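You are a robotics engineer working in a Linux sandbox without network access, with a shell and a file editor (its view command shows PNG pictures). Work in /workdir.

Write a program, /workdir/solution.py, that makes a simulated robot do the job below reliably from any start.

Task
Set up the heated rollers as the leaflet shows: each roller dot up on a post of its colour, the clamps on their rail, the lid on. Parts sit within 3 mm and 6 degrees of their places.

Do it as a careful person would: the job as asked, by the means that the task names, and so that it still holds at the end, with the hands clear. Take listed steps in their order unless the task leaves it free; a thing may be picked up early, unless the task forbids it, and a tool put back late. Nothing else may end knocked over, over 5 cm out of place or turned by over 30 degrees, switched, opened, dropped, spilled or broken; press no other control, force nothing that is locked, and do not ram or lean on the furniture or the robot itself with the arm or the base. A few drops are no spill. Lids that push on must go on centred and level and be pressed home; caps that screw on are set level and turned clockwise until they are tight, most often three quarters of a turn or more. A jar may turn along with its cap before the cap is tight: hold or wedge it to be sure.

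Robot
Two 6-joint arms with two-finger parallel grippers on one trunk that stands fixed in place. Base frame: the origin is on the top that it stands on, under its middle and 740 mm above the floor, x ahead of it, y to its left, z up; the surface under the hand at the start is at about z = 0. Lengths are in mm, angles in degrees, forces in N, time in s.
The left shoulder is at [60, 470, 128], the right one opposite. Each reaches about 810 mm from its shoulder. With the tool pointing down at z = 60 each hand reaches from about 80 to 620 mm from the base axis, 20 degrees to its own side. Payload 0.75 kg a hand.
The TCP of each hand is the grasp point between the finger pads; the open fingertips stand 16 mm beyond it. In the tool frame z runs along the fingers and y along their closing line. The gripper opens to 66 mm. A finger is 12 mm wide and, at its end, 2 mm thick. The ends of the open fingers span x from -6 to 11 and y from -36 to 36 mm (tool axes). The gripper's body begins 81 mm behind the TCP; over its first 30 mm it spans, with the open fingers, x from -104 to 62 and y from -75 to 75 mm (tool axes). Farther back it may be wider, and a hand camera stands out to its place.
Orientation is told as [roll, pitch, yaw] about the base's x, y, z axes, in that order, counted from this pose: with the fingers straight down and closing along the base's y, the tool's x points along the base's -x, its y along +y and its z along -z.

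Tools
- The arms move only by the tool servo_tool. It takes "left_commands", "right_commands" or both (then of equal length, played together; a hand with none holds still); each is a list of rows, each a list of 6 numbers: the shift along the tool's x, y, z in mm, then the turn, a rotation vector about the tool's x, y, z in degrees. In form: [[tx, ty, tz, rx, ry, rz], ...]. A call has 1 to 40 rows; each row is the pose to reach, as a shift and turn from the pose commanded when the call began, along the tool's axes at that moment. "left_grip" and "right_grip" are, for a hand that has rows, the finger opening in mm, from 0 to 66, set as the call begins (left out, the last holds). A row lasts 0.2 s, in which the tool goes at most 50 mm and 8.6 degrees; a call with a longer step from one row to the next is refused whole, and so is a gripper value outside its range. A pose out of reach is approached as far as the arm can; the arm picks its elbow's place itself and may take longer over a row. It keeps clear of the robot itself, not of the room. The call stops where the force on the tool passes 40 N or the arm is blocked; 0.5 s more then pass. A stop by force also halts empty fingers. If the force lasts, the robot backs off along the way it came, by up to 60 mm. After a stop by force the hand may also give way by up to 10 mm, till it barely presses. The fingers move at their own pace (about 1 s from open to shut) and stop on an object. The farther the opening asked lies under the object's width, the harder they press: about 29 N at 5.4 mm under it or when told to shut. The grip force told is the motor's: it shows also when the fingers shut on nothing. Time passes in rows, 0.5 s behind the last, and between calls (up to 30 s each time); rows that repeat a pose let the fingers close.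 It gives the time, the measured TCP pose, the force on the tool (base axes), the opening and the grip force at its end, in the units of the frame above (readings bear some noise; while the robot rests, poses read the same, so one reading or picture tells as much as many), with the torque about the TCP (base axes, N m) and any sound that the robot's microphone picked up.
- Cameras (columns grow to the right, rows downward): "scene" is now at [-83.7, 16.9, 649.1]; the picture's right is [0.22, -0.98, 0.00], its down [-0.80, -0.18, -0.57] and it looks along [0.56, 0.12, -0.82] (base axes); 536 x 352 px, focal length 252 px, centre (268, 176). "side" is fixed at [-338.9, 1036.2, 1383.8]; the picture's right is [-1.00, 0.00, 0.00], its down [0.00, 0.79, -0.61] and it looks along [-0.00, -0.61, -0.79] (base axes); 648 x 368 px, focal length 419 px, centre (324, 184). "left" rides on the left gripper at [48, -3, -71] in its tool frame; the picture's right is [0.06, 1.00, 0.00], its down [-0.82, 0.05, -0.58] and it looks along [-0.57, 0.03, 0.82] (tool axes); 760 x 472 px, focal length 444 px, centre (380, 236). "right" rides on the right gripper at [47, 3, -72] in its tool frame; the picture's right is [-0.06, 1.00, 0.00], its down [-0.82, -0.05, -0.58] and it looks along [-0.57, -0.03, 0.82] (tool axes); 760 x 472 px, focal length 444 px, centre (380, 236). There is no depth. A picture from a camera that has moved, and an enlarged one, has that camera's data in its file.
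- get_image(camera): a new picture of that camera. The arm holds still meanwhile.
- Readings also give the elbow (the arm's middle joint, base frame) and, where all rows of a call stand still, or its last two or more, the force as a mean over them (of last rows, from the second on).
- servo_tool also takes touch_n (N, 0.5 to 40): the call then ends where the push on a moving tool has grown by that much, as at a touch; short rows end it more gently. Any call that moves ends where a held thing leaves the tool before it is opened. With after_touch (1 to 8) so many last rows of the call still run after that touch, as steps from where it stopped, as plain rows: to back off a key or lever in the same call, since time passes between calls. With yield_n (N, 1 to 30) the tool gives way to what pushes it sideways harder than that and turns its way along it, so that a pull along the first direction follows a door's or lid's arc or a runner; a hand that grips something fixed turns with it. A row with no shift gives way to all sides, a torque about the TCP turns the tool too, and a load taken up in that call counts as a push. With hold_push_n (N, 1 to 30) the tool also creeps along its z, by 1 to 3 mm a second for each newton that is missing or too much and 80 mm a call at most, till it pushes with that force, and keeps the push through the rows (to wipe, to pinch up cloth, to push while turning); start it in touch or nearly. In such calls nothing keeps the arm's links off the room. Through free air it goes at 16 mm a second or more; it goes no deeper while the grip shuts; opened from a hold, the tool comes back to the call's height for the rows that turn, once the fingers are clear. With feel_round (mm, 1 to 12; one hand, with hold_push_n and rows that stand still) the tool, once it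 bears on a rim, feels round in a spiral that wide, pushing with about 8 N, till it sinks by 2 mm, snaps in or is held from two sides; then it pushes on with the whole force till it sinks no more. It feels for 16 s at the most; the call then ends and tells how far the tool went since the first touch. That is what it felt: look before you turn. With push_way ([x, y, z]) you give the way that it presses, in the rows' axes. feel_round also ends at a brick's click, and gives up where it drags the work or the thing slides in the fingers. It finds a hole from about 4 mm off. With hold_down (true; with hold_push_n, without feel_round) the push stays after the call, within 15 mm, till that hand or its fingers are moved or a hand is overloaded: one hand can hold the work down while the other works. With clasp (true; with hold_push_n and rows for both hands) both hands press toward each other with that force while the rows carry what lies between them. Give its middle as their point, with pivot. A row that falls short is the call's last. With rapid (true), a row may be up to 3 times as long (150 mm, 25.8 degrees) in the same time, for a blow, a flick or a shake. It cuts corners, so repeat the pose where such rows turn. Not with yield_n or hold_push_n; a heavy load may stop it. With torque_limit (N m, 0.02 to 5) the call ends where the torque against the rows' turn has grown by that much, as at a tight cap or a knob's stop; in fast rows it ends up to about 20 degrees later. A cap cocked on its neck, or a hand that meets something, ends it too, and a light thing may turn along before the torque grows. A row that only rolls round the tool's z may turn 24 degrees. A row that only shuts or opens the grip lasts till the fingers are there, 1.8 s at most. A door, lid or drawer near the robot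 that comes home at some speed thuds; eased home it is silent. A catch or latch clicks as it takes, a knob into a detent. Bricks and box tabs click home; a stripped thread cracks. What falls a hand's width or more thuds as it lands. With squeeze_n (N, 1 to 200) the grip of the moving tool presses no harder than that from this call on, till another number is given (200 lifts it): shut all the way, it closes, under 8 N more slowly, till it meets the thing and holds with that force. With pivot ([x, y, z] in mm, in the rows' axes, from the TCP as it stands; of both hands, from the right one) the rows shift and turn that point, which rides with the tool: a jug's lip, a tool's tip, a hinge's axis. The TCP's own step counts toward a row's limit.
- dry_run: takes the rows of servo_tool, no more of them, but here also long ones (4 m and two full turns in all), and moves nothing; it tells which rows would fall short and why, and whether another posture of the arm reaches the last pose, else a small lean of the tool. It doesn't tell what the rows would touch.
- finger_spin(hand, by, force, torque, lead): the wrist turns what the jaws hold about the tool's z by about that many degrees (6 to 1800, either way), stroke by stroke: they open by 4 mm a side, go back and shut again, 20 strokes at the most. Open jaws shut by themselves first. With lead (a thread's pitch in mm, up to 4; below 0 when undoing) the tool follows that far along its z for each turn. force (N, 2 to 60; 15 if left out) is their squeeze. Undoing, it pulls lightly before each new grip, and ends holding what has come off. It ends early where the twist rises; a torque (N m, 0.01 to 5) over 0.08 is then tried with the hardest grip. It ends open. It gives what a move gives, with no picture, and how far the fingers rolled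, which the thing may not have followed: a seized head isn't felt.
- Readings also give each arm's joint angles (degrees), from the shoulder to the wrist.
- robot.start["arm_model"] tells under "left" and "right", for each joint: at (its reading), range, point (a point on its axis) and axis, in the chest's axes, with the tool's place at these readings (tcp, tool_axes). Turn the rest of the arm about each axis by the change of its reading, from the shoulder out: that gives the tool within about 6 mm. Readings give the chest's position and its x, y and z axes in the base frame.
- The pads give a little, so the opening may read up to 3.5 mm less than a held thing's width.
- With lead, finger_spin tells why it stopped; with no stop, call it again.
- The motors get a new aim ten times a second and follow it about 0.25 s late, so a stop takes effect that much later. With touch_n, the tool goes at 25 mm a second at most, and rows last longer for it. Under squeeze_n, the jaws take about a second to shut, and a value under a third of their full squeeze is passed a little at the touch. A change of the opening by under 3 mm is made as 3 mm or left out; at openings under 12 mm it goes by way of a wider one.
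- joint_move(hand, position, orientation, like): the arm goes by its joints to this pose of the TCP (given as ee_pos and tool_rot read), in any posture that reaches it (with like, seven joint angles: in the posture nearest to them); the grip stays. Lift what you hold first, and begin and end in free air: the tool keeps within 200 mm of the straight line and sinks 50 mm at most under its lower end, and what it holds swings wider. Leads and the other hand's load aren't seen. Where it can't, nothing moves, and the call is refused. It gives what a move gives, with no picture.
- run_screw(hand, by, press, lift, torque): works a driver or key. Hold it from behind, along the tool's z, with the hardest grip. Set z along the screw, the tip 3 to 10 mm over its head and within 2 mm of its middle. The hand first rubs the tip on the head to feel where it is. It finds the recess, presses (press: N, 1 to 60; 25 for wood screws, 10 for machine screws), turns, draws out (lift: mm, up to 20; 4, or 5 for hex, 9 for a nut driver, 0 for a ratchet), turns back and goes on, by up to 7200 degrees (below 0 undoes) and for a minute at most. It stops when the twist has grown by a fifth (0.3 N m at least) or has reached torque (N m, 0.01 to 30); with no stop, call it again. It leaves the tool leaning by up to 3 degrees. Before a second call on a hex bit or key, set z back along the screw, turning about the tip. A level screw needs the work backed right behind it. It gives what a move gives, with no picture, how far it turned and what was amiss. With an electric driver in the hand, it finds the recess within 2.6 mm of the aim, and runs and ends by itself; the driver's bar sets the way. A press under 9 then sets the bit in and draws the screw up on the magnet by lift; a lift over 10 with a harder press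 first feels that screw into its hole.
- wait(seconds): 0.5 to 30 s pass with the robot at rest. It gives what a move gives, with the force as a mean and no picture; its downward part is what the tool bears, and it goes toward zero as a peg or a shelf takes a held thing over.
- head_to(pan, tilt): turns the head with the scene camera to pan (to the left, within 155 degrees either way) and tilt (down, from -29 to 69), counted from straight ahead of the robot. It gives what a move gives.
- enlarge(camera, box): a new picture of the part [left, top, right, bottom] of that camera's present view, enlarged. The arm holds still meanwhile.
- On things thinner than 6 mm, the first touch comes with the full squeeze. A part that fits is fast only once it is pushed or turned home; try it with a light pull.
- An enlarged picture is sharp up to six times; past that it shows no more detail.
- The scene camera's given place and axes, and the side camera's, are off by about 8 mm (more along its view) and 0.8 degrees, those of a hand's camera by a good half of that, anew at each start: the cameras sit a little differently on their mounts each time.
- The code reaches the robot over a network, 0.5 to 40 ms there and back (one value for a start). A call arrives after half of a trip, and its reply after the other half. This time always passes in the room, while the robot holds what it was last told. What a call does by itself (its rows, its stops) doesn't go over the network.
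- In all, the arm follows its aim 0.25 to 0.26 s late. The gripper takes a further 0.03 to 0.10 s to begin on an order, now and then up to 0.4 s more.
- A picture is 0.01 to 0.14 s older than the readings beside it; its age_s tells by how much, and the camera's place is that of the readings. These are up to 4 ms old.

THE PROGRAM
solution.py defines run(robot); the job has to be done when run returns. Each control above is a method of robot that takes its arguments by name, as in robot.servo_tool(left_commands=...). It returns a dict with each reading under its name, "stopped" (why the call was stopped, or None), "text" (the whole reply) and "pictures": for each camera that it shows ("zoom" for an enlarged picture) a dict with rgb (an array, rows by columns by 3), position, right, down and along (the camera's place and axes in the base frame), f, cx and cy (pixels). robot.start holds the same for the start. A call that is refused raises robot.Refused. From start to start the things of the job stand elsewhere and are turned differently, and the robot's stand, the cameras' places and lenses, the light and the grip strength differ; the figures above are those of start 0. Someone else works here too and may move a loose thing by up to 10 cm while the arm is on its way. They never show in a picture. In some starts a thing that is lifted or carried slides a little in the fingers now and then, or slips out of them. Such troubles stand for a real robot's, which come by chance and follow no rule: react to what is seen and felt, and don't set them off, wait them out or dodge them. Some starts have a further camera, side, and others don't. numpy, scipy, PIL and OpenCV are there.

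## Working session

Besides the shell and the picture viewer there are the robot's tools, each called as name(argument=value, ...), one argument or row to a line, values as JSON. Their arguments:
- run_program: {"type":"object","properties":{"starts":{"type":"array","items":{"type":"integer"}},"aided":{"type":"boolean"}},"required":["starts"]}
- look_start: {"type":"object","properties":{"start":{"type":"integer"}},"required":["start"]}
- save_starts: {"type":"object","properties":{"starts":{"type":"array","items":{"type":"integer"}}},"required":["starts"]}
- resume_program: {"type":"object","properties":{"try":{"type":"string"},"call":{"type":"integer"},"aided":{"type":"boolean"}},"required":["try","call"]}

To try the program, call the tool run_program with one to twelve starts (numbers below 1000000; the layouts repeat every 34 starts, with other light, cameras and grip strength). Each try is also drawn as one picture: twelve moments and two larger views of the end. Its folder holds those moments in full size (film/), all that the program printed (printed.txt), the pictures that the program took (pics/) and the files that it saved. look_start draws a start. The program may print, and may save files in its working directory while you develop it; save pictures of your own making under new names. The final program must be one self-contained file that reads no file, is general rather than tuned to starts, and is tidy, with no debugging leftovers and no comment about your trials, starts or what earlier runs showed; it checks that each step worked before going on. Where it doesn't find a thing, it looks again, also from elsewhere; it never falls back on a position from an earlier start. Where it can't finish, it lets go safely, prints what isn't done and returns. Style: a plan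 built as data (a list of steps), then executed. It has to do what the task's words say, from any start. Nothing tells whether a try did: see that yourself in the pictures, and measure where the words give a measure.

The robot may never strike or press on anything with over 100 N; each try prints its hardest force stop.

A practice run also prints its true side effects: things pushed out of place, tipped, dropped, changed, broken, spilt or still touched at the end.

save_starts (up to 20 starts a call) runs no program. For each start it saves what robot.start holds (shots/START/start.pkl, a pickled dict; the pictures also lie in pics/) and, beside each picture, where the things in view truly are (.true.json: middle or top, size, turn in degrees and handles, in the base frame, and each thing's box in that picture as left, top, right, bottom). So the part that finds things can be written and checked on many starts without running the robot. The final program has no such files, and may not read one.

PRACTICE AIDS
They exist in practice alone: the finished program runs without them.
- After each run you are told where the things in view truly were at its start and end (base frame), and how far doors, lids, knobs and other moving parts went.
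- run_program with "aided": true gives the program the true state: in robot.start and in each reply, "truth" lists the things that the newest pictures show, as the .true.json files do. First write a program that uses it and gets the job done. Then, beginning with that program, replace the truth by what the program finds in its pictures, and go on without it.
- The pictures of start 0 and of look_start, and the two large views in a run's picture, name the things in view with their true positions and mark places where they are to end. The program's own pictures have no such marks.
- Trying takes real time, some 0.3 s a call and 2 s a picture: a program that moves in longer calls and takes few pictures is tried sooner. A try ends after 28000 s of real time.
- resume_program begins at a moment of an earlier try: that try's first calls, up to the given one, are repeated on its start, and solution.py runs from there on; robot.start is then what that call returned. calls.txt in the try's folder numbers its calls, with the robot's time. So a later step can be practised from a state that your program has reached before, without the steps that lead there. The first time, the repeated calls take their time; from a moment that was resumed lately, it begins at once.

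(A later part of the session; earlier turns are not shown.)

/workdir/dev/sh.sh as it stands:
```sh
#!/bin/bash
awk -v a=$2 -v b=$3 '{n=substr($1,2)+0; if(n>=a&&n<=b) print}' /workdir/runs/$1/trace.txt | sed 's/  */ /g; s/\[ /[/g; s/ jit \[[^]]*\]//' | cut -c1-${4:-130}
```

run_program(
  starts=[48,39,36,37,38,42,43,45,47,52],
)

```text
start 48: the program ran to its end; ended at 710 s after 441 calls; force stops 0; side effects: none; picture: runs/026_start48/film.png
truly, at the start (base frame, mm): roller heater middle [271.0, -9.0, 47.0], turned 8.0 degrees; large purple hair roller middle [281.0, -185.0, 35.0], turned 90.0 degrees; large purple hair roller middle [397.0, -235.0, 35.0], turned 90.0 degrees; large purple hair roller middle [339.0, -285.0, 35.0], turned 90.0 degrees; large purple hair roller middle [455.0, -335.0, 35.0], turned 90.0 degrees; medium pink hair roller middle [455.0, -185.0, 35.0], turned 90.0 degrees; medium pink hair roller middle [339.0, -235.0, 35.0], turned 90.0 degrees; medium pink hair roller middle [397.0, -285.0, 35.0], turned 90.0 degrees; medium pink hair roller middle [183.0, -208.0, 31.0], turned -79.0 degrees; small teal hair roller middle [339.0, -185.0, 35.0], turned 90.0 degrees; small teal hair roller middle [455.0, -235.0, 35.0], turned 90.0 degrees; small teal hair roller middle [208.0, -405.0, 31.0], turned 15.0 degrees; small teal hair roller middle [397.0, -335.0, 35.0], turned 90.0 degrees; small teal hair roller middle [397.0, -185.0, 35.0], turned 90.0 degrees; yellow roller clamp middle [198.0, -261.0, 19.0], turned 160.0 degrees; yellow roller clamp middle [339.0, -383.0, 23.0], turned -15.0 degrees
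truly, at the end (base frame, mm): roller heater middle [271.0, -9.0, 47.0], turned 8.0 degrees; large purple hair roller middle [213.0, 27.0, 79.0], turned 84.0 degrees; large purple hair roller middle [265.0, 35.0, 79.0], turned 98.0 degrees; large purple hair roller middle [161.0, 20.0, 79.0], turned 127.0 degrees; large purple hair roller middle [318.0, 42.0, 79.0], turned 113.0 degrees; medium pink hair roller middle [324.0, 0.0, 79.0], turned 110.0 degrees; medium pink hair roller middle [166.0, -22.0, 79.0], turned 127.0 degrees; medium pink hair roller middle [219.0, -15.0, 79.0], turned 129.0 degrees; medium pink hair roller middle [271.0, -7.0, 79.0], turned -85.0 degrees; small teal hair roller middle [250.0, -51.0, 79.0], turned 97.0 degrees; small teal hair roller middle [292.0, -44.0, 79.0], turned 132.0 degrees; small teal hair roller middle [334.0, -39.0, 79.0], turned -36.0 degrees; small teal hair roller middle [209.0, -57.0, 79.0], turned 115.0 degrees; small teal hair roller middle [168.0, -63.0, 79.0], turned 128.0 degrees; yellow roller clamp middle [374.0, 53.0, 67.0], turned 8.0 degrees; yellow roller clamp middle [386.0, -41.0, 67.0], turned 10.0 degrees
[441] The rollers, the clamps and the lid are in place.
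[441] calls 441 sim 710 real 771

start 39: the program ran to its end; ended at 903 s after 561 calls; force stops 0; side effects: none; picture: runs/026_start39/film.png
truly, at the start (base frame, mm): roller heater middle [308.0, 109.0, 47.0], turned 19.0 degrees; large purple hair roller middle [281.0, -185.0, 35.0], turned 90.0 degrees; large purple hair roller middle [397.0, -235.0, 35.0], turned 90.0 degrees; large purple hair roller middle [339.0, -285.0, 35.0], turned 90.0 degrees; large purple hair roller middle [455.0, -335.0, 35.0], turned 90.0 degrees; medium pink hair roller middle [455.0, -185.0, 35.0], turned 90.0 degrees; medium pink hair roller middle [339.0, -235.0, 35.0], turned 90.0 degrees; medium pink hair roller middle [397.0, -285.0, 35.0], turned 90.0 degrees; medium pink hair roller middle [276.0, -250.0, 35.0], turned 22.0 degrees; small teal hair roller middle [339.0, -185.0, 35.0], turned 90.0 degrees; small teal hair roller middle [455.0, -235.0, 35.0], turned 90.0 degrees; small teal hair roller middle [277.0, -389.0, 35.0], turned -70.0 degrees; small teal hair roller middle [397.0, -335.0, 35.0], turned 90.0 degrees; small teal hair roller middle [397.0, -185.0, 35.0], turned 90.0 degrees; yellow roller clamp middle [196.0, -385.0, 19.0], turned 165.0 degrees; yellow roller clamp middle [339.0, -383.0, 23.0], turned -15.0 degrees
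truly, at the end (base frame, mm): roller heater middle [308.0, 109.0, 47.0], turned 19.0 degrees; large purple hair roller middle [294.0, 151.0, 79.0], turned 94.0 degrees; large purple hair roller middle [344.0, 168.0, 79.0], turned 167.0 degrees; large purple hair roller middle [193.0, 117.0, 79.0], turned 140.0 degrees; large purple hair roller middle [244.0, 134.0, 79.0], turned 125.0 degrees; medium pink hair roller middle [307.0, 111.0, 79.0], turned 169.0 degrees; medium pink hair roller middle [257.0, 94.0, 79.0], turned 107.0 degrees; medium pink hair roller middle [357.0, 128.0, 79.0], turned 169.0 degrees; medium pink hair roller middle [207.0, 77.0, 79.0], turned 54.0 degrees; small teal hair roller middle [255.0, 51.0, 79.0], turned 107.0 degrees; small teal hair roller middle [216.0, 37.0, 79.0], turned 127.0 degrees; small teal hair roller middle [374.0, 91.0, 79.0], turned -54.0 degrees; small teal hair roller middle [296.0, 64.0, 79.0], turned 121.0 degrees; small teal hair roller middle [334.0, 78.0, 79.0], turned 95.0 degrees; yellow roller clamp middle [396.0, 189.0, 67.0], turned 19.0 degrees; yellow roller clamp middle [427.0, 99.0, 67.0], turned 19.0 degrees
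[504] a lid part has slipped out of the fingers
[524] a lid part has slipped out of the fingers
[561] The rollers, the clamps and the lid are in place.
[561] calls 561 sim 903 real 775

start 36: the program ran to its end; ended at 314 s after 176 calls; force stops 0; side effects: none; picture: runs/026_start36/film.png
truly, at the start (base frame, mm): roller heater middle [328.0, 108.0, 47.0], turned -81.0 degrees; large purple hair roller middle [281.0, -185.0, 35.0], turned 90.0 degrees; large purple hair roller middle [397.0, -235.0, 35.0], turned 90.0 degrees; large purple hair roller middle [339.0, -285.0, 35.0], turned 90.0 degrees; large purple hair roller middle [455.0, -335.0, 35.0], turned 90.0 degrees; medium pink hair roller middle [455.0, -185.0, 35.0], turned 90.0 degrees; medium pink hair roller middle [339.0, -235.0, 35.0], turned 90.0 degrees; medium pink hair roller middle [397.0, -285.0, 35.0], turned 90.0 degrees; medium pink hair roller middle [114.0, -209.0, 31.0], turned -132.0 degrees; small teal hair roller middle [339.0, -185.0, 35.0], turned 90.0 degrees; small teal hair roller middle [455.0, -235.0, 35.0], turned 90.0 degrees; small teal hair roller middle [182.0, -413.0, 31.0], turned -147.0 degrees; small teal hair roller middle [397.0, -335.0, 35.0], turned 90.0 degrees; small teal hair roller middle [397.0, -185.0, 35.0], turned 90.0 degrees; yellow roller clamp middle [196.0, -246.0, 19.0], turned 106.0 degrees; yellow roller clamp middle [339.0, -383.0, 23.0], turned -15.0 degrees
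truly, at the end (base frame, mm): roller heater middle [328.0, 108.0, 47.0], turned -81.0 degrees; large purple hair roller middle [355.0, 219.0, 79.0], turned 160.0 degrees; large purple hair roller middle [397.0, -235.0, 35.0], turned 90.0 degrees; large purple hair roller middle [339.0, -285.0, 35.0], turned 90.0 degrees; large purple hair roller middle [455.0, -335.0, 35.0], turned 90.0 degrees; medium pink hair roller middle [455.0, -185.0, 35.0], turned 90.0 degrees; medium pink hair roller middle [339.0, -235.0, 35.0], turned 90.0 degrees; medium pink hair roller middle [397.0, -285.0, 35.0], turned 90.0 degrees; medium pink hair roller middle [114.0, -209.0, 31.0], turned -132.0 degrees; small teal hair roller middle [339.0, -185.0, 35.0], turned 90.0 degrees; small teal hair roller middle [455.0, -235.0, 35.0], turned 90.0 degrees; small teal hair roller middle [182.0, -413.0, 31.0], turned -147.0 degrees; small teal hair roller middle [397.0, -335.0, 35.0], turned 90.0 degrees; small teal hair roller middle [397.0, -185.0, 35.0], turned 90.0 degrees; yellow roller clamp middle [196.0, -246.0, 19.0], turned 106.0 degrees; yellow roller clamp middle [339.0, -383.0, 23.0], turned -15.0 degrees
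[55] the right camera does not make out the heater
[75] the right camera does not make out the heater
[95] the right camera does not make out the heater
[115] the right camera does not make out the heater
[135] the right camera does not make out the heater
[155] the right camera does not make out the heater
[175] the right camera does not make out the heater
[176] Not in place: purple, purple, purple, pink, pink, pink, pink, teal, teal, teal, teal, teal, clamp, clamp, clam
[176] calls 176 sim 314 real 255

start 37: the program ran to its end; ended at 719 s after 452 calls; force stops 0; side effects: none; picture: runs/026_start37/film.png
truly, at the start (base frame, mm): roller heater middle [339.0, -35.0, 47.0], turned -3.0 degrees; large purple hair roller middle [281.0, -185.0, 35.0], turned 90.0 degrees; large purple hair roller middle [397.0, -235.0, 35.0], turned 90.0 degrees; large purple hair roller middle [339.0, -285.0, 35.0], turned 90.0 degrees; large purple hair roller middle [455.0, -335.0, 35.0], turned 90.0 degrees; medium pink hair roller middle [455.0, -185.0, 35.0], turned 90.0 degrees; medium pink hair roller middle [339.0, -235.0, 35.0], turned 90.0 degrees; medium pink hair roller middle [397.0, -285.0, 35.0], turned 90.0 degrees; medium pink hair roller middle [187.0, -281.0, 13.0], turned -3.0 degrees; small teal hair roller middle [339.0, -185.0, 35.0], turned 90.0 degrees; small teal hair roller middle [455.0, -235.0, 35.0], turned 90.0 degrees; small teal hair roller middle [201.0, -361.0, 10.0], turned 53.0 degrees; small teal hair roller middle [397.0, -335.0, 35.0], turned 90.0 degrees; small teal hair roller middle [397.0, -185.0, 35.0], turned 90.0 degrees; yellow roller clamp middle [266.0, -251.0, 23.0], turned -105.0 degrees;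 yellow roller clamp middle [339.0, -383.0, 23.0], turned -15.0 degrees
truly, at the end (base frame, mm): roller heater middle [338.0, -37.0, 47.0], turned -2.0 degrees; large purple hair roller middle [234.0, 12.0, 79.0], turned 104.0 degrees; large purple hair roller middle [392.0, 5.0, 79.0], turned 86.0 degrees; large purple hair roller middle [287.0, 10.0, 79.0], turned 103.0 degrees; large purple hair roller middle [339.0, 7.0, 79.0], turned 120.0 degrees; medium pink hair roller middle [338.0, -35.0, 79.0], turned 101.0 degrees; medium pink hair roller middle [284.0, -33.0, 79.0], turned 101.0 degrees; medium pink hair roller middle [232.0, -31.0, 79.0], turned 132.0 degrees; medium pink hair roller middle [391.0, -37.0, 79.0], turned 115.0 degrees; small teal hair roller middle [226.0, -71.0, 79.0], turned 114.0 degrees; small teal hair roller middle [268.0, -73.0, 79.0], turned 105.0 degrees; small teal hair roller middle [393.0, -77.0, 79.0], turned 156.0 degrees; small teal hair roller middle [351.0, -76.0, 79.0], turned 148.0 degrees; small teal hair roller middle [310.0, -74.0, 79.0], turned 87.0 degrees; yellow roller clamp middle [447.0, -55.0, 67.0], turned -2.0 degrees; yellow roller clamp middle [446.0, -86.0, 67.0], turned -2.0 degrees
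[294] a teal part is not where it was
[452] The rollers, the clamps and the lid are in place.
[452] calls 452 sim 719 real 673

start 38: the program ran to its end; ended at 911 s after 534 calls; force stops 0; side effects: none; picture: runs/026_start38/film.png
truly, at the start (base frame, mm): roller heater middle [294.0, 134.0, 47.0], turned 19.0 degrees; large purple hair roller middle [281.0, -185.0, 35.0], turned 90.0 degrees; large purple hair roller middle [397.0, -235.0, 35.0], turned 90.0 degrees; large purple hair roller middle [339.0, -285.0, 35.0], turned 90.0 degrees; large purple hair roller middle [455.0, -335.0, 35.0], turned 90.0 degrees; medium pink hair roller middle [455.0, -185.0, 35.0], turned 90.0 degrees; medium pink hair roller middle [339.0, -235.0, 35.0], turned 90.0 degrees; medium pink hair roller middle [397.0, -285.0, 35.0], turned 90.0 degrees; medium pink hair roller middle [198.0, -205.0, 31.0], turned 25.0 degrees; small teal hair roller middle [339.0, -185.0, 35.0], turned 90.0 degrees; small teal hair roller middle [455.0, -235.0, 35.0], turned 90.0 degrees; small teal hair roller middle [133.0, -371.0, 31.0], turned 152.0 degrees; small teal hair roller middle [397.0, -335.0, 35.0], turned 90.0 degrees; small teal hair roller middle [397.0, -185.0, 35.0], turned 90.0 degrees; yellow roller clamp middle [238.0, -283.0, 21.0], turned 19.0 degrees; yellow roller clamp middle [339.0, -383.0, 23.0], turned -15.0 degrees
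truly, at the end (base frame, mm): roller heater middle [293.0, 134.0, 47.0], turned 19.0 degrees; large purple hair roller middle [229.0, 158.0, 79.0], turned -85.0 degrees; large purple hair roller middle [329.0, 193.0, 79.0], turned 167.0 degrees; large purple hair roller middle [278.0, 175.0, 79.0], turned -176.0 degrees; large purple hair roller middle [179.0, 140.0, 79.0], turned 171.0 degrees; medium pink hair roller middle [242.0, 118.0, 79.0], turned 169.0 degrees; medium pink hair roller middle [193.0, 101.0, 79.0], turned 124.0 degrees; medium pink hair roller middle [293.0, 135.0, 79.0], turned 138.0 degrees; medium pink hair roller middle [343.0, 153.0, 79.0], turned 30.0 degrees; small teal hair roller middle [241.0, 75.0, 79.0], turned 90.0 degrees; small teal hair roller middle [203.0, 61.0, 79.0], turned 148.0 degrees; small teal hair roller middle [359.0, 117.0, 79.0], turned 111.0 degrees; small teal hair roller middle [281.0, 89.0, 79.0], turned 123.0 degrees; small teal hair roller middle [320.0, 103.0, 79.0], turned 95.0 degrees; yellow roller clamp middle [401.0, 156.0, 67.0], turned 20.0 degrees; yellow roller clamp middle [412.0, 126.0, 67.0], turned 19.0 degrees
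[534] The rollers, the clamps and the lid are in place.
[534] calls 534 sim 911 real 858

start 42: the program ran to its end; ended at 679 s after 447 calls; force stops 0; side effects: none; picture: runs/026_start42/film.png
truly, at the start (base frame, mm): roller heater middle [288.0, 38.0, 47.0], turned -147.0 degrees; large purple hair roller middle [281.0, -185.0, 35.0], turned 90.0 degrees; large purple hair roller middle [397.0, -235.0, 35.0], turned 90.0 degrees; large purple hair roller middle [339.0, -285.0, 35.0], turned 90.0 degrees; large purple hair roller middle [455.0, -335.0, 35.0], turned 90.0 degrees; medium pink hair roller middle [455.0, -185.0, 35.0], turned 90.0 degrees; medium pink hair roller middle [339.0, -235.0, 35.0], turned 90.0 degrees; medium pink hair roller middle [397.0, -285.0, 35.0], turned 90.0 degrees; medium pink hair roller middle [194.0, -397.0, 31.0], turned 164.0 degrees; small teal hair roller middle [339.0, -185.0, 35.0], turned 90.0 degrees; small teal hair roller middle [455.0, -235.0, 35.0], turned 90.0 degrees; small teal hair roller middle [230.0, -201.0, 31.0], turned 62.0 degrees; small teal hair roller middle [397.0, -335.0, 35.0], turned 90.0 degrees; small teal hair roller middle [397.0, -185.0, 35.0], turned 90.0 degrees; yellow roller clamp middle [141.0, -309.0, 19.0], turned 151.0 degrees; yellow roller clamp middle [339.0, -383.0, 23.0], turned -15.0 degrees
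truly, at the end (base frame, mm): roller heater middle [288.0, 38.0, 47.0], turned -147.0 degrees; large purple hair roller middle [312.0, 1.0, 79.0], turned 107.0 degrees; large purple hair roller middle [268.0, -28.0, 79.0], turned 106.0 degrees; large purple hair roller middle [357.0, 30.0, 79.0], turned 124.0 degrees; large purple hair roller middle [401.0, 60.0, 79.0], turned 123.0 degrees; medium pink hair roller middle [289.0, 37.0, 79.0], turned 154.0 degrees; medium pink hair roller middle [333.0, 66.0, 79.0], turned 138.0 degrees; medium pink hair roller middle [378.0, 94.0, 79.0], turned 170.0 degrees; medium pink hair roller middle [245.0, 8.0, 79.0], turned -43.0 degrees; small teal hair roller middle [290.0, 84.0, 79.0], turned 108.0 degrees; small teal hair roller middle [324.0, 107.0, 79.0], turned 154.0 degrees; small teal hair roller middle [359.0, 131.0, 79.0], turned 111.0 degrees; small teal hair roller middle [219.0, 38.0, 79.0], turned 168.0 degrees; small teal hair roller middle [254.0, 61.0, 79.0], turned 153.0 degrees; yellow roller clamp middle [223.0, -62.0, 67.0], turned -147.0 degrees; yellow roller clamp middle [171.0, 16.0, 67.0], turned 33.0 degrees
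[447] The rollers, the clamps and the lid are in place.
[447] calls 447 sim 679 real 645

start 43: the program ran to its end; ended at 889 s after 547 calls; force stops 0; side effects: none; picture: runs/026_start43/film.png
truly, at the start (base frame, mm): roller heater middle [300.0, 41.0, 47.0], turned 87.0 degrees; large purple hair roller middle [281.0, -185.0, 35.0], turned 90.0 degrees; large purple hair roller middle [397.0, -235.0, 35.0], turned 90.0 degrees; large purple hair roller middle [339.0, -285.0, 35.0], turned 90.0 degrees; large purple hair roller middle [455.0, -335.0, 35.0], turned 90.0 degrees; medium pink hair roller middle [455.0, -185.0, 35.0], turned 90.0 degrees; medium pink hair roller middle [339.0, -235.0, 35.0], turned 90.0 degrees; medium pink hair roller middle [397.0, -285.0, 35.0], turned 90.0 degrees; medium pink hair roller middle [184.0, -409.0, 31.0], turned -78.0 degrees; small teal hair roller middle [339.0, -185.0, 35.0], turned 90.0 degrees; small teal hair roller middle [455.0, -235.0, 35.0], turned 90.0 degrees; small teal hair roller middle [127.0, -236.0, 31.0], turned -81.0 degrees; small teal hair roller middle [397.0, -335.0, 35.0], turned 90.0 degrees; small teal hair roller middle [397.0, -185.0, 35.0], turned 90.0 degrees; yellow roller clamp middle [85.0, -191.0, 19.0], turned 76.0 degrees; yellow roller clamp middle [339.0, -383.0, 23.0], turned -15.0 degrees
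truly, at the end (base frame, mm): roller heater middle [300.0, 40.0, 47.0], turned 87.0 degrees; large purple hair roller middle [254.0, -10.0, 79.0], turned 117.0 degrees; large purple hair roller middle [256.0, 42.0, 79.0], turned 115.0 degrees; large purple hair roller middle [252.0, -63.0, 79.0], turned 109.0 degrees; large purple hair roller middle [258.0, 96.0, 79.0], turned 147.0 degrees; medium pink hair roller middle [298.0, 41.0, 79.0], turned 72.0 degrees; medium pink hair roller middle [294.0, -65.0, 79.0], turned 71.0 degrees; medium pink hair roller middle [296.0, -12.0, 79.0], turned 88.0 degrees; medium pink hair roller middle [300.0, 93.0, 79.0], turned 101.0 degrees; small teal hair roller middle [337.0, 12.0, 79.0], turned 102.0 degrees; small teal hair roller middle [339.0, 54.0, 79.0], turned 126.0 degrees; small teal hair roller middle [341.0, 96.0, 79.0], turned -162.0 degrees; small teal hair roller middle [335.0, -29.0, 79.0], turned 163.0 degrees; small teal hair roller middle [333.0, -71.0, 79.0], turned 70.0 degrees; yellow roller clamp middle [289.0, 149.0, 67.0], turned 87.0 degrees; yellow roller clamp middle [351.0, 147.0, 67.0], turned 88.0 degrees
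[59] a purple roller is not where it was
[487] the clamp part has turned in the fingers
[547] The rollers, the clamps and the lid are in place.
[547] calls 547 sim 889 real 830

start 45: the program ran to its end; ended at 693 s after 449 calls; force stops 0; side effects: none; picture: runs/026_start45/film.png
truly, at the start (base frame, mm): roller heater middle [283.0, 36.0, 47.0], turned -175.0 degrees; large purple hair roller middle [281.0, -185.0, 35.0], turned 90.0 degrees; large purple hair roller middle [397.0, -235.0, 35.0], turned 90.0 degrees; large purple hair roller middle [339.0, -285.0, 35.0], turned 90.0 degrees; large purple hair roller middle [455.0, -335.0, 35.0], turned 90.0 degrees; medium pink hair roller middle [455.0, -185.0, 35.0], turned 90.0 degrees; medium pink hair roller middle [339.0, -235.0, 35.0], turned 90.0 degrees; medium pink hair roller middle [397.0, -285.0, 35.0], turned 90.0 degrees; medium pink hair roller middle [209.0, -368.0, 31.0], turned -175.0 degrees; small teal hair roller middle [339.0, -185.0, 35.0], turned 90.0 degrees; small teal hair roller middle [455.0, -235.0, 35.0], turned 90.0 degrees; small teal hair roller middle [139.0, -214.0, 31.0], turned 156.0 degrees; small teal hair roller middle [397.0, -335.0, 35.0], turned 90.0 degrees; small teal hair roller middle [397.0, -185.0, 35.0], turned 90.0 degrees; yellow roller clamp middle [207.0, -278.0, 19.0], turned 145.0 degrees; yellow roller clamp middle [339.0, -383.0, 23.0], turned -15.0 degrees
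truly, at the end (base frame, mm): roller heater middle [283.0, 36.0, 47.0], turned -175.0 degrees; large purple hair roller middle [340.0, -4.0, 79.0], turned 96.0 degrees; large purple hair roller middle [286.0, -8.0, 79.0], turned 94.0 degrees; large purple hair roller middle [233.0, -13.0, 79.0], turned 94.0 degrees; large purple hair roller middle [392.0, 1.0, 79.0], turned 125.0 degrees; medium pink hair roller middle [336.0, 39.0, 79.0], turned 125.0 degrees; medium pink hair roller middle [388.0, 44.0, 79.0], turned 110.0 degrees; medium pink hair roller middle [283.0, 34.0, 79.0], turned 126.0 degrees; medium pink hair roller middle [230.0, 29.0, 79.0], turned 147.0 degrees; small teal hair roller middle [264.0, 73.0, 79.0], turned 140.0 degrees; small teal hair roller middle [389.0, 83.0, 79.0], turned 110.0 degrees; small teal hair roller middle [223.0, 69.0, 79.0], turned 70.0 degrees; small teal hair roller middle [306.0, 76.0, 79.0], turned 118.0 degrees; small teal hair roller middle [348.0, 79.0, 79.0], turned 95.0 degrees; yellow roller clamp middle [176.0, 11.0, 67.0], turned 5.0 degrees; yellow roller clamp middle [169.0, 72.0, 67.0], turned 5.0 degrees
[353] the clamp part has turned in the fingers
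[449] The rollers, the clamps and the lid are in place.
[449] calls 449 sim 693 real 697

start 47: the program ran to its end; ended at 697 s after 480 calls; force stops 0; side effects: none; picture: runs/026_start47/film.png
truly, at the start (base frame, mm): roller heater middle [346.0, -47.0, 47.0], turned 180.0 degrees; large purple hair roller middle [281.0, -185.0, 35.0], turned 90.0 degrees; large purple hair roller middle [397.0, -235.0, 35.0], turned 90.0 degrees; large purple hair roller middle [339.0, -285.0, 35.0], turned 90.0 degrees; large purple hair roller middle [455.0, -335.0, 35.0], turned 90.0 degrees; medium pink hair roller middle [455.0, -185.0, 35.0], turned 90.0 degrees; medium pink hair roller middle [339.0, -235.0, 35.0], turned 90.0 degrees; medium pink hair roller middle [397.0, -285.0, 35.0], turned 90.0 degrees; medium pink hair roller middle [178.0, -268.0, 31.0], turned 14.0 degrees; small teal hair roller middle [339.0, -185.0, 35.0], turned 90.0 degrees; small teal hair roller middle [455.0, -235.0, 35.0], turned 90.0 degrees; small teal hair roller middle [176.0, -349.0, 31.0], turned -68.0 degrees; small teal hair roller middle [397.0, -335.0, 35.0], turned 90.0 degrees; small teal hair roller middle [397.0, -185.0, 35.0], turned 90.0 degrees; yellow roller clamp middle [139.0, -329.0, 19.0], turned -167.0 degrees; yellow roller clamp middle [339.0, -383.0, 23.0], turned -15.0 degrees
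truly, at the end (base frame, mm): roller heater middle [346.0, -47.0, 47.0], turned 180.0 degrees; large purple hair roller middle [399.0, -91.0, 79.0], turned 73.0 degrees; large purple hair roller middle [346.0, -91.0, 79.0], turned 98.0 degrees; large purple hair roller middle [452.0, -92.0, 79.0], turned 105.0 degrees; large purple hair roller middle [292.0, -90.0, 79.0], turned 154.0 degrees; medium pink hair roller middle [346.0, -49.0, 79.0], turned 104.0 degrees; medium pink hair roller middle [452.0, -49.0, 79.0], turned 119.0 degrees; medium pink hair roller middle [399.0, -49.0, 79.0], turned 135.0 degrees; medium pink hair roller middle [293.0, -48.0, 79.0], turned 59.0 degrees; small teal hair roller middle [373.0, -9.0, 79.0], turned 81.0 degrees; small teal hair roller middle [415.0, -10.0, 79.0], turned 129.0 degrees; small teal hair roller middle [289.0, -8.0, 79.0], turned 40.0 degrees; small teal hair roller middle [331.0, -9.0, 79.0], turned 150.0 degrees; small teal hair roller middle [456.0, -10.0, 79.0], turned 101.0 degrees; yellow roller clamp middle [236.0, -93.0, 67.0], turned 0.0 degrees; yellow roller clamp middle [238.0, 0.0, 67.0], turned 0.0 degrees
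[98] a purple part has slipped out of the fingers
[383] the clamp part is not seen in the hand
[394] the clamp part is not seen in the hand
[480] The rollers, the clamps and the lid are in place.
[480] calls 480 sim 697 real 665

start 52: the program ran to its end; ended at 741 s after 463 calls; force stops 0; side effects: none; picture: runs/026_start52/film.png
truly, at the start (base frame, mm): roller heater middle [218.0, 79.0, 47.0], turned 136.0 degrees; large purple hair roller middle [231.0, -185.0, 35.0], turned 90.0 degrees; large purple hair roller middle [347.0, -235.0, 35.0], turned 90.0 degrees; large purple hair roller middle [289.0, -285.0, 35.0], turned 90.0 degrees; large purple hair roller middle [405.0, -335.0, 35.0], turned 90.0 degrees; medium pink hair roller middle [405.0, -185.0, 35.0], turned 90.0 degrees; medium pink hair roller middle [289.0, -235.0, 35.0], turned 90.0 degrees; medium pink hair roller middle [347.0, -285.0, 35.0], turned 90.0 degrees; medium pink hair roller middle [225.0, -264.0, 35.0], turned -41.0 degrees; small teal hair roller middle [289.0, -185.0, 35.0], turned 90.0 degrees; small teal hair roller middle [405.0, -235.0, 35.0], turned 90.0 degrees; small teal hair roller middle [146.0, -243.0, 31.0], turned 149.0 degrees; small teal hair roller middle [347.0, -335.0, 35.0], turned 90.0 degrees; small teal hair roller middle [347.0, -185.0, 35.0], turned 90.0 degrees; yellow roller clamp middle [128.0, -315.0, 19.0], turned -24.0 degrees; yellow roller clamp middle [289.0, -383.0, 23.0], turned -15.0 degrees
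truly, at the end (base frame, mm): roller heater middle [218.0, 79.0, 47.0], turned 136.0 degrees; large purple hair roller middle [150.0, 85.0, 79.0], turned 33.0 degrees; large purple hair roller middle [187.0, 47.0, 79.0], turned 127.0 degrees; large purple hair roller middle [225.0, 11.0, 79.0], turned 150.0 degrees; large purple hair roller middle [264.0, -27.0, 79.0], turned 133.0 degrees; medium pink hair roller middle [217.0, 77.0, 79.0], turned 136.0 degrees; medium pink hair roller middle [255.0, 41.0, 79.0], turned 102.0 degrees; medium pink hair roller middle [292.0, 4.0, 79.0], turned 120.0 degrees; medium pink hair roller middle [179.0, 114.0, 79.0], turned -131.0 degrees; small teal hair roller middle [293.0, 59.0, 79.0], turned 73.0 degrees; small teal hair roller middle [323.0, 30.0, 79.0], turned 120.0 degrees; small teal hair roller middle [204.0, 147.0, 79.0], turned -60.0 degrees; small teal hair roller middle [234.0, 117.0, 79.0], turned 133.0 degrees; small teal hair roller middle [264.0, 88.0, 79.0], turned 89.0 degrees; yellow roller clamp middle [173.0, 190.0, 67.0], turned 136.0 degrees; yellow roller clamp middle [151.0, 167.0, 67.0], turned 136.0 degrees
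[28] a purple roller is not where it was
[463] The rollers, the clamps and the lid are in place.
[463] calls 463 sim 741 real 676
```

```bash
cd /workdir; dev/sh.sh 026_start36 9 66 140 | grep -e look -e SURVEY -e PICK -e TROUBLE | cut -c1-120 | head -30
```

```text
[10 7s] SURVEY H [329.9 115.1 -80.6] missing {} scene [-0.3 -2.5 -6.1 -0. 0.4 -0.3] [('clamp', array([198.3, -238.4, 2. 
[10 7s] PICK ('purple', -106.0, 43.0) l at [285.2 -178.4 2. ] lean 40 w 33.0
[12 13s] look l marks 17 found 13 heater 13 res 0.1/0.2 H [329.2 112.9 -80.5]
[15 19s] look l marks 11 found 10 heater 10 res 0.1/0.2 H [330.5 111.5 -80.7]
[18 27s] look l marks 12 found 12 heater 12 res 0.1/0.2 H [330.2 110.9 -80.7]
[21 36s] look l marks 12 found 12 heater 12 res 0.1/0.2 H [330.1 110.7 -80.6]
[23 41s] look l marks 10 found 10 heater 10 res 0.1/0.2 H [330.1 110.7 -80.6]
[26 45s] look l marks 4 found 4 heater 0 res 0.0/0.0 H [330.4 110.9 -80.7]
[26 45s] PICK ('purple', -106.0, 43.0) l at [285.1 -182.3 2.1] lean 40 w 33.0
[35 59s] look l marks 2 found 2 heater 2 res 0.3/0.3 H [330.4 110.9 -80.7]
[37 62s] look l marks 0 found 0 heater 0 res 0.0/0.0 H [330.4 110.9 -80.7]
[43 70s] look l marks 1 found 1 heater 1 res 0.0/0.0 H [330.4 110.9 -80.7]
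[43 70s] PICK ('purple', -53.0, 43.0) r at [343.9 -282.2 2.1] lean 0 w 33.0
[46 81s] look r marks 5 found 5 heater 5 res 1.0/2.0 H [331.4 112.8 -80.6]
[48 84s] look r marks 3 found 0 heater 0 res 0.0/0.0 H [331.4 112.8 -80.6]
[51 90s] look r marks 7 found 0 heater 0 res 0.0/0.0 H [331.4 112.8 -80.6]
[55 102s] look r marks 9 found 0 heater 0 res 0.0/0.0 H [331.4 112.8 -80.6]
[55 102s] TROUBLE the right camera does not make out the heater
[64 108s] SURVEY H [331.4 112.7 -80.6] missing {} scene [1.8 -3.8 -5.3 -0. 0.5 -0.3] [('clamp', array([200. , -240.8, 2.
[64 108s] PICK ('purple', -53.0, 43.0) r at [403.8 -230.2 2. ] lean 0 w 33.0
[66 118s] look r marks 5 found 0 heater 0 res 0.0/0.0 H [331.4 112.7 -80.6]
```

save_starts(
  starts=[36,37,38,39,42,43,45,47,48,52],
)

```text
shots/36: start.pkl, pics/000_scene.true.json, pics/000_right.true.json, pics/000_left.true.json, pics/000_side.true.json
shots/37: start.pkl, pics/000_scene.true.json, pics/000_right.true.json, pics/000_left.true.json, pics/000_side.true.json
shots/38: start.pkl, pics/000_scene.true.json, pics/000_right.true.json, pics/000_left.true.json, pics/000_side.true.json
shots/39: start.pkl, pics/000_scene.true.json, pics/000_right.true.json, pics/000_left.true.json, pics/000_side.true.json
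shots/42: start.pkl, pics/000_scene.true.json, pics/000_right.true.json, pics/000_left.true.json, pics/000_side.true.json
shots/43: start.pkl, pics/000_scene.true.json, pics/000_right.true.json, pics/000_left.true.json, pics/000_side.true.json
shots/45: start.pkl, pics/000_scene.true.json, pics/000_right.true.json, pics/000_left.true.json, pics/000_side.true.json
shots/47: start.pkl, pics/000_scene.true.json, pics/000_right.true.json, pics/000_left.true.json, pics/000_side.true.json
shots/48: start.pkl, pics/000_scene.true.json, pics/000_right.true.json, pics/000_left.true.json, pics/000_side.true.json
shots/52: start.pkl, pics/000_scene.true.json, pics/000_right.true.json, pics/000_left.true.json, pics/000_side.true.json
```

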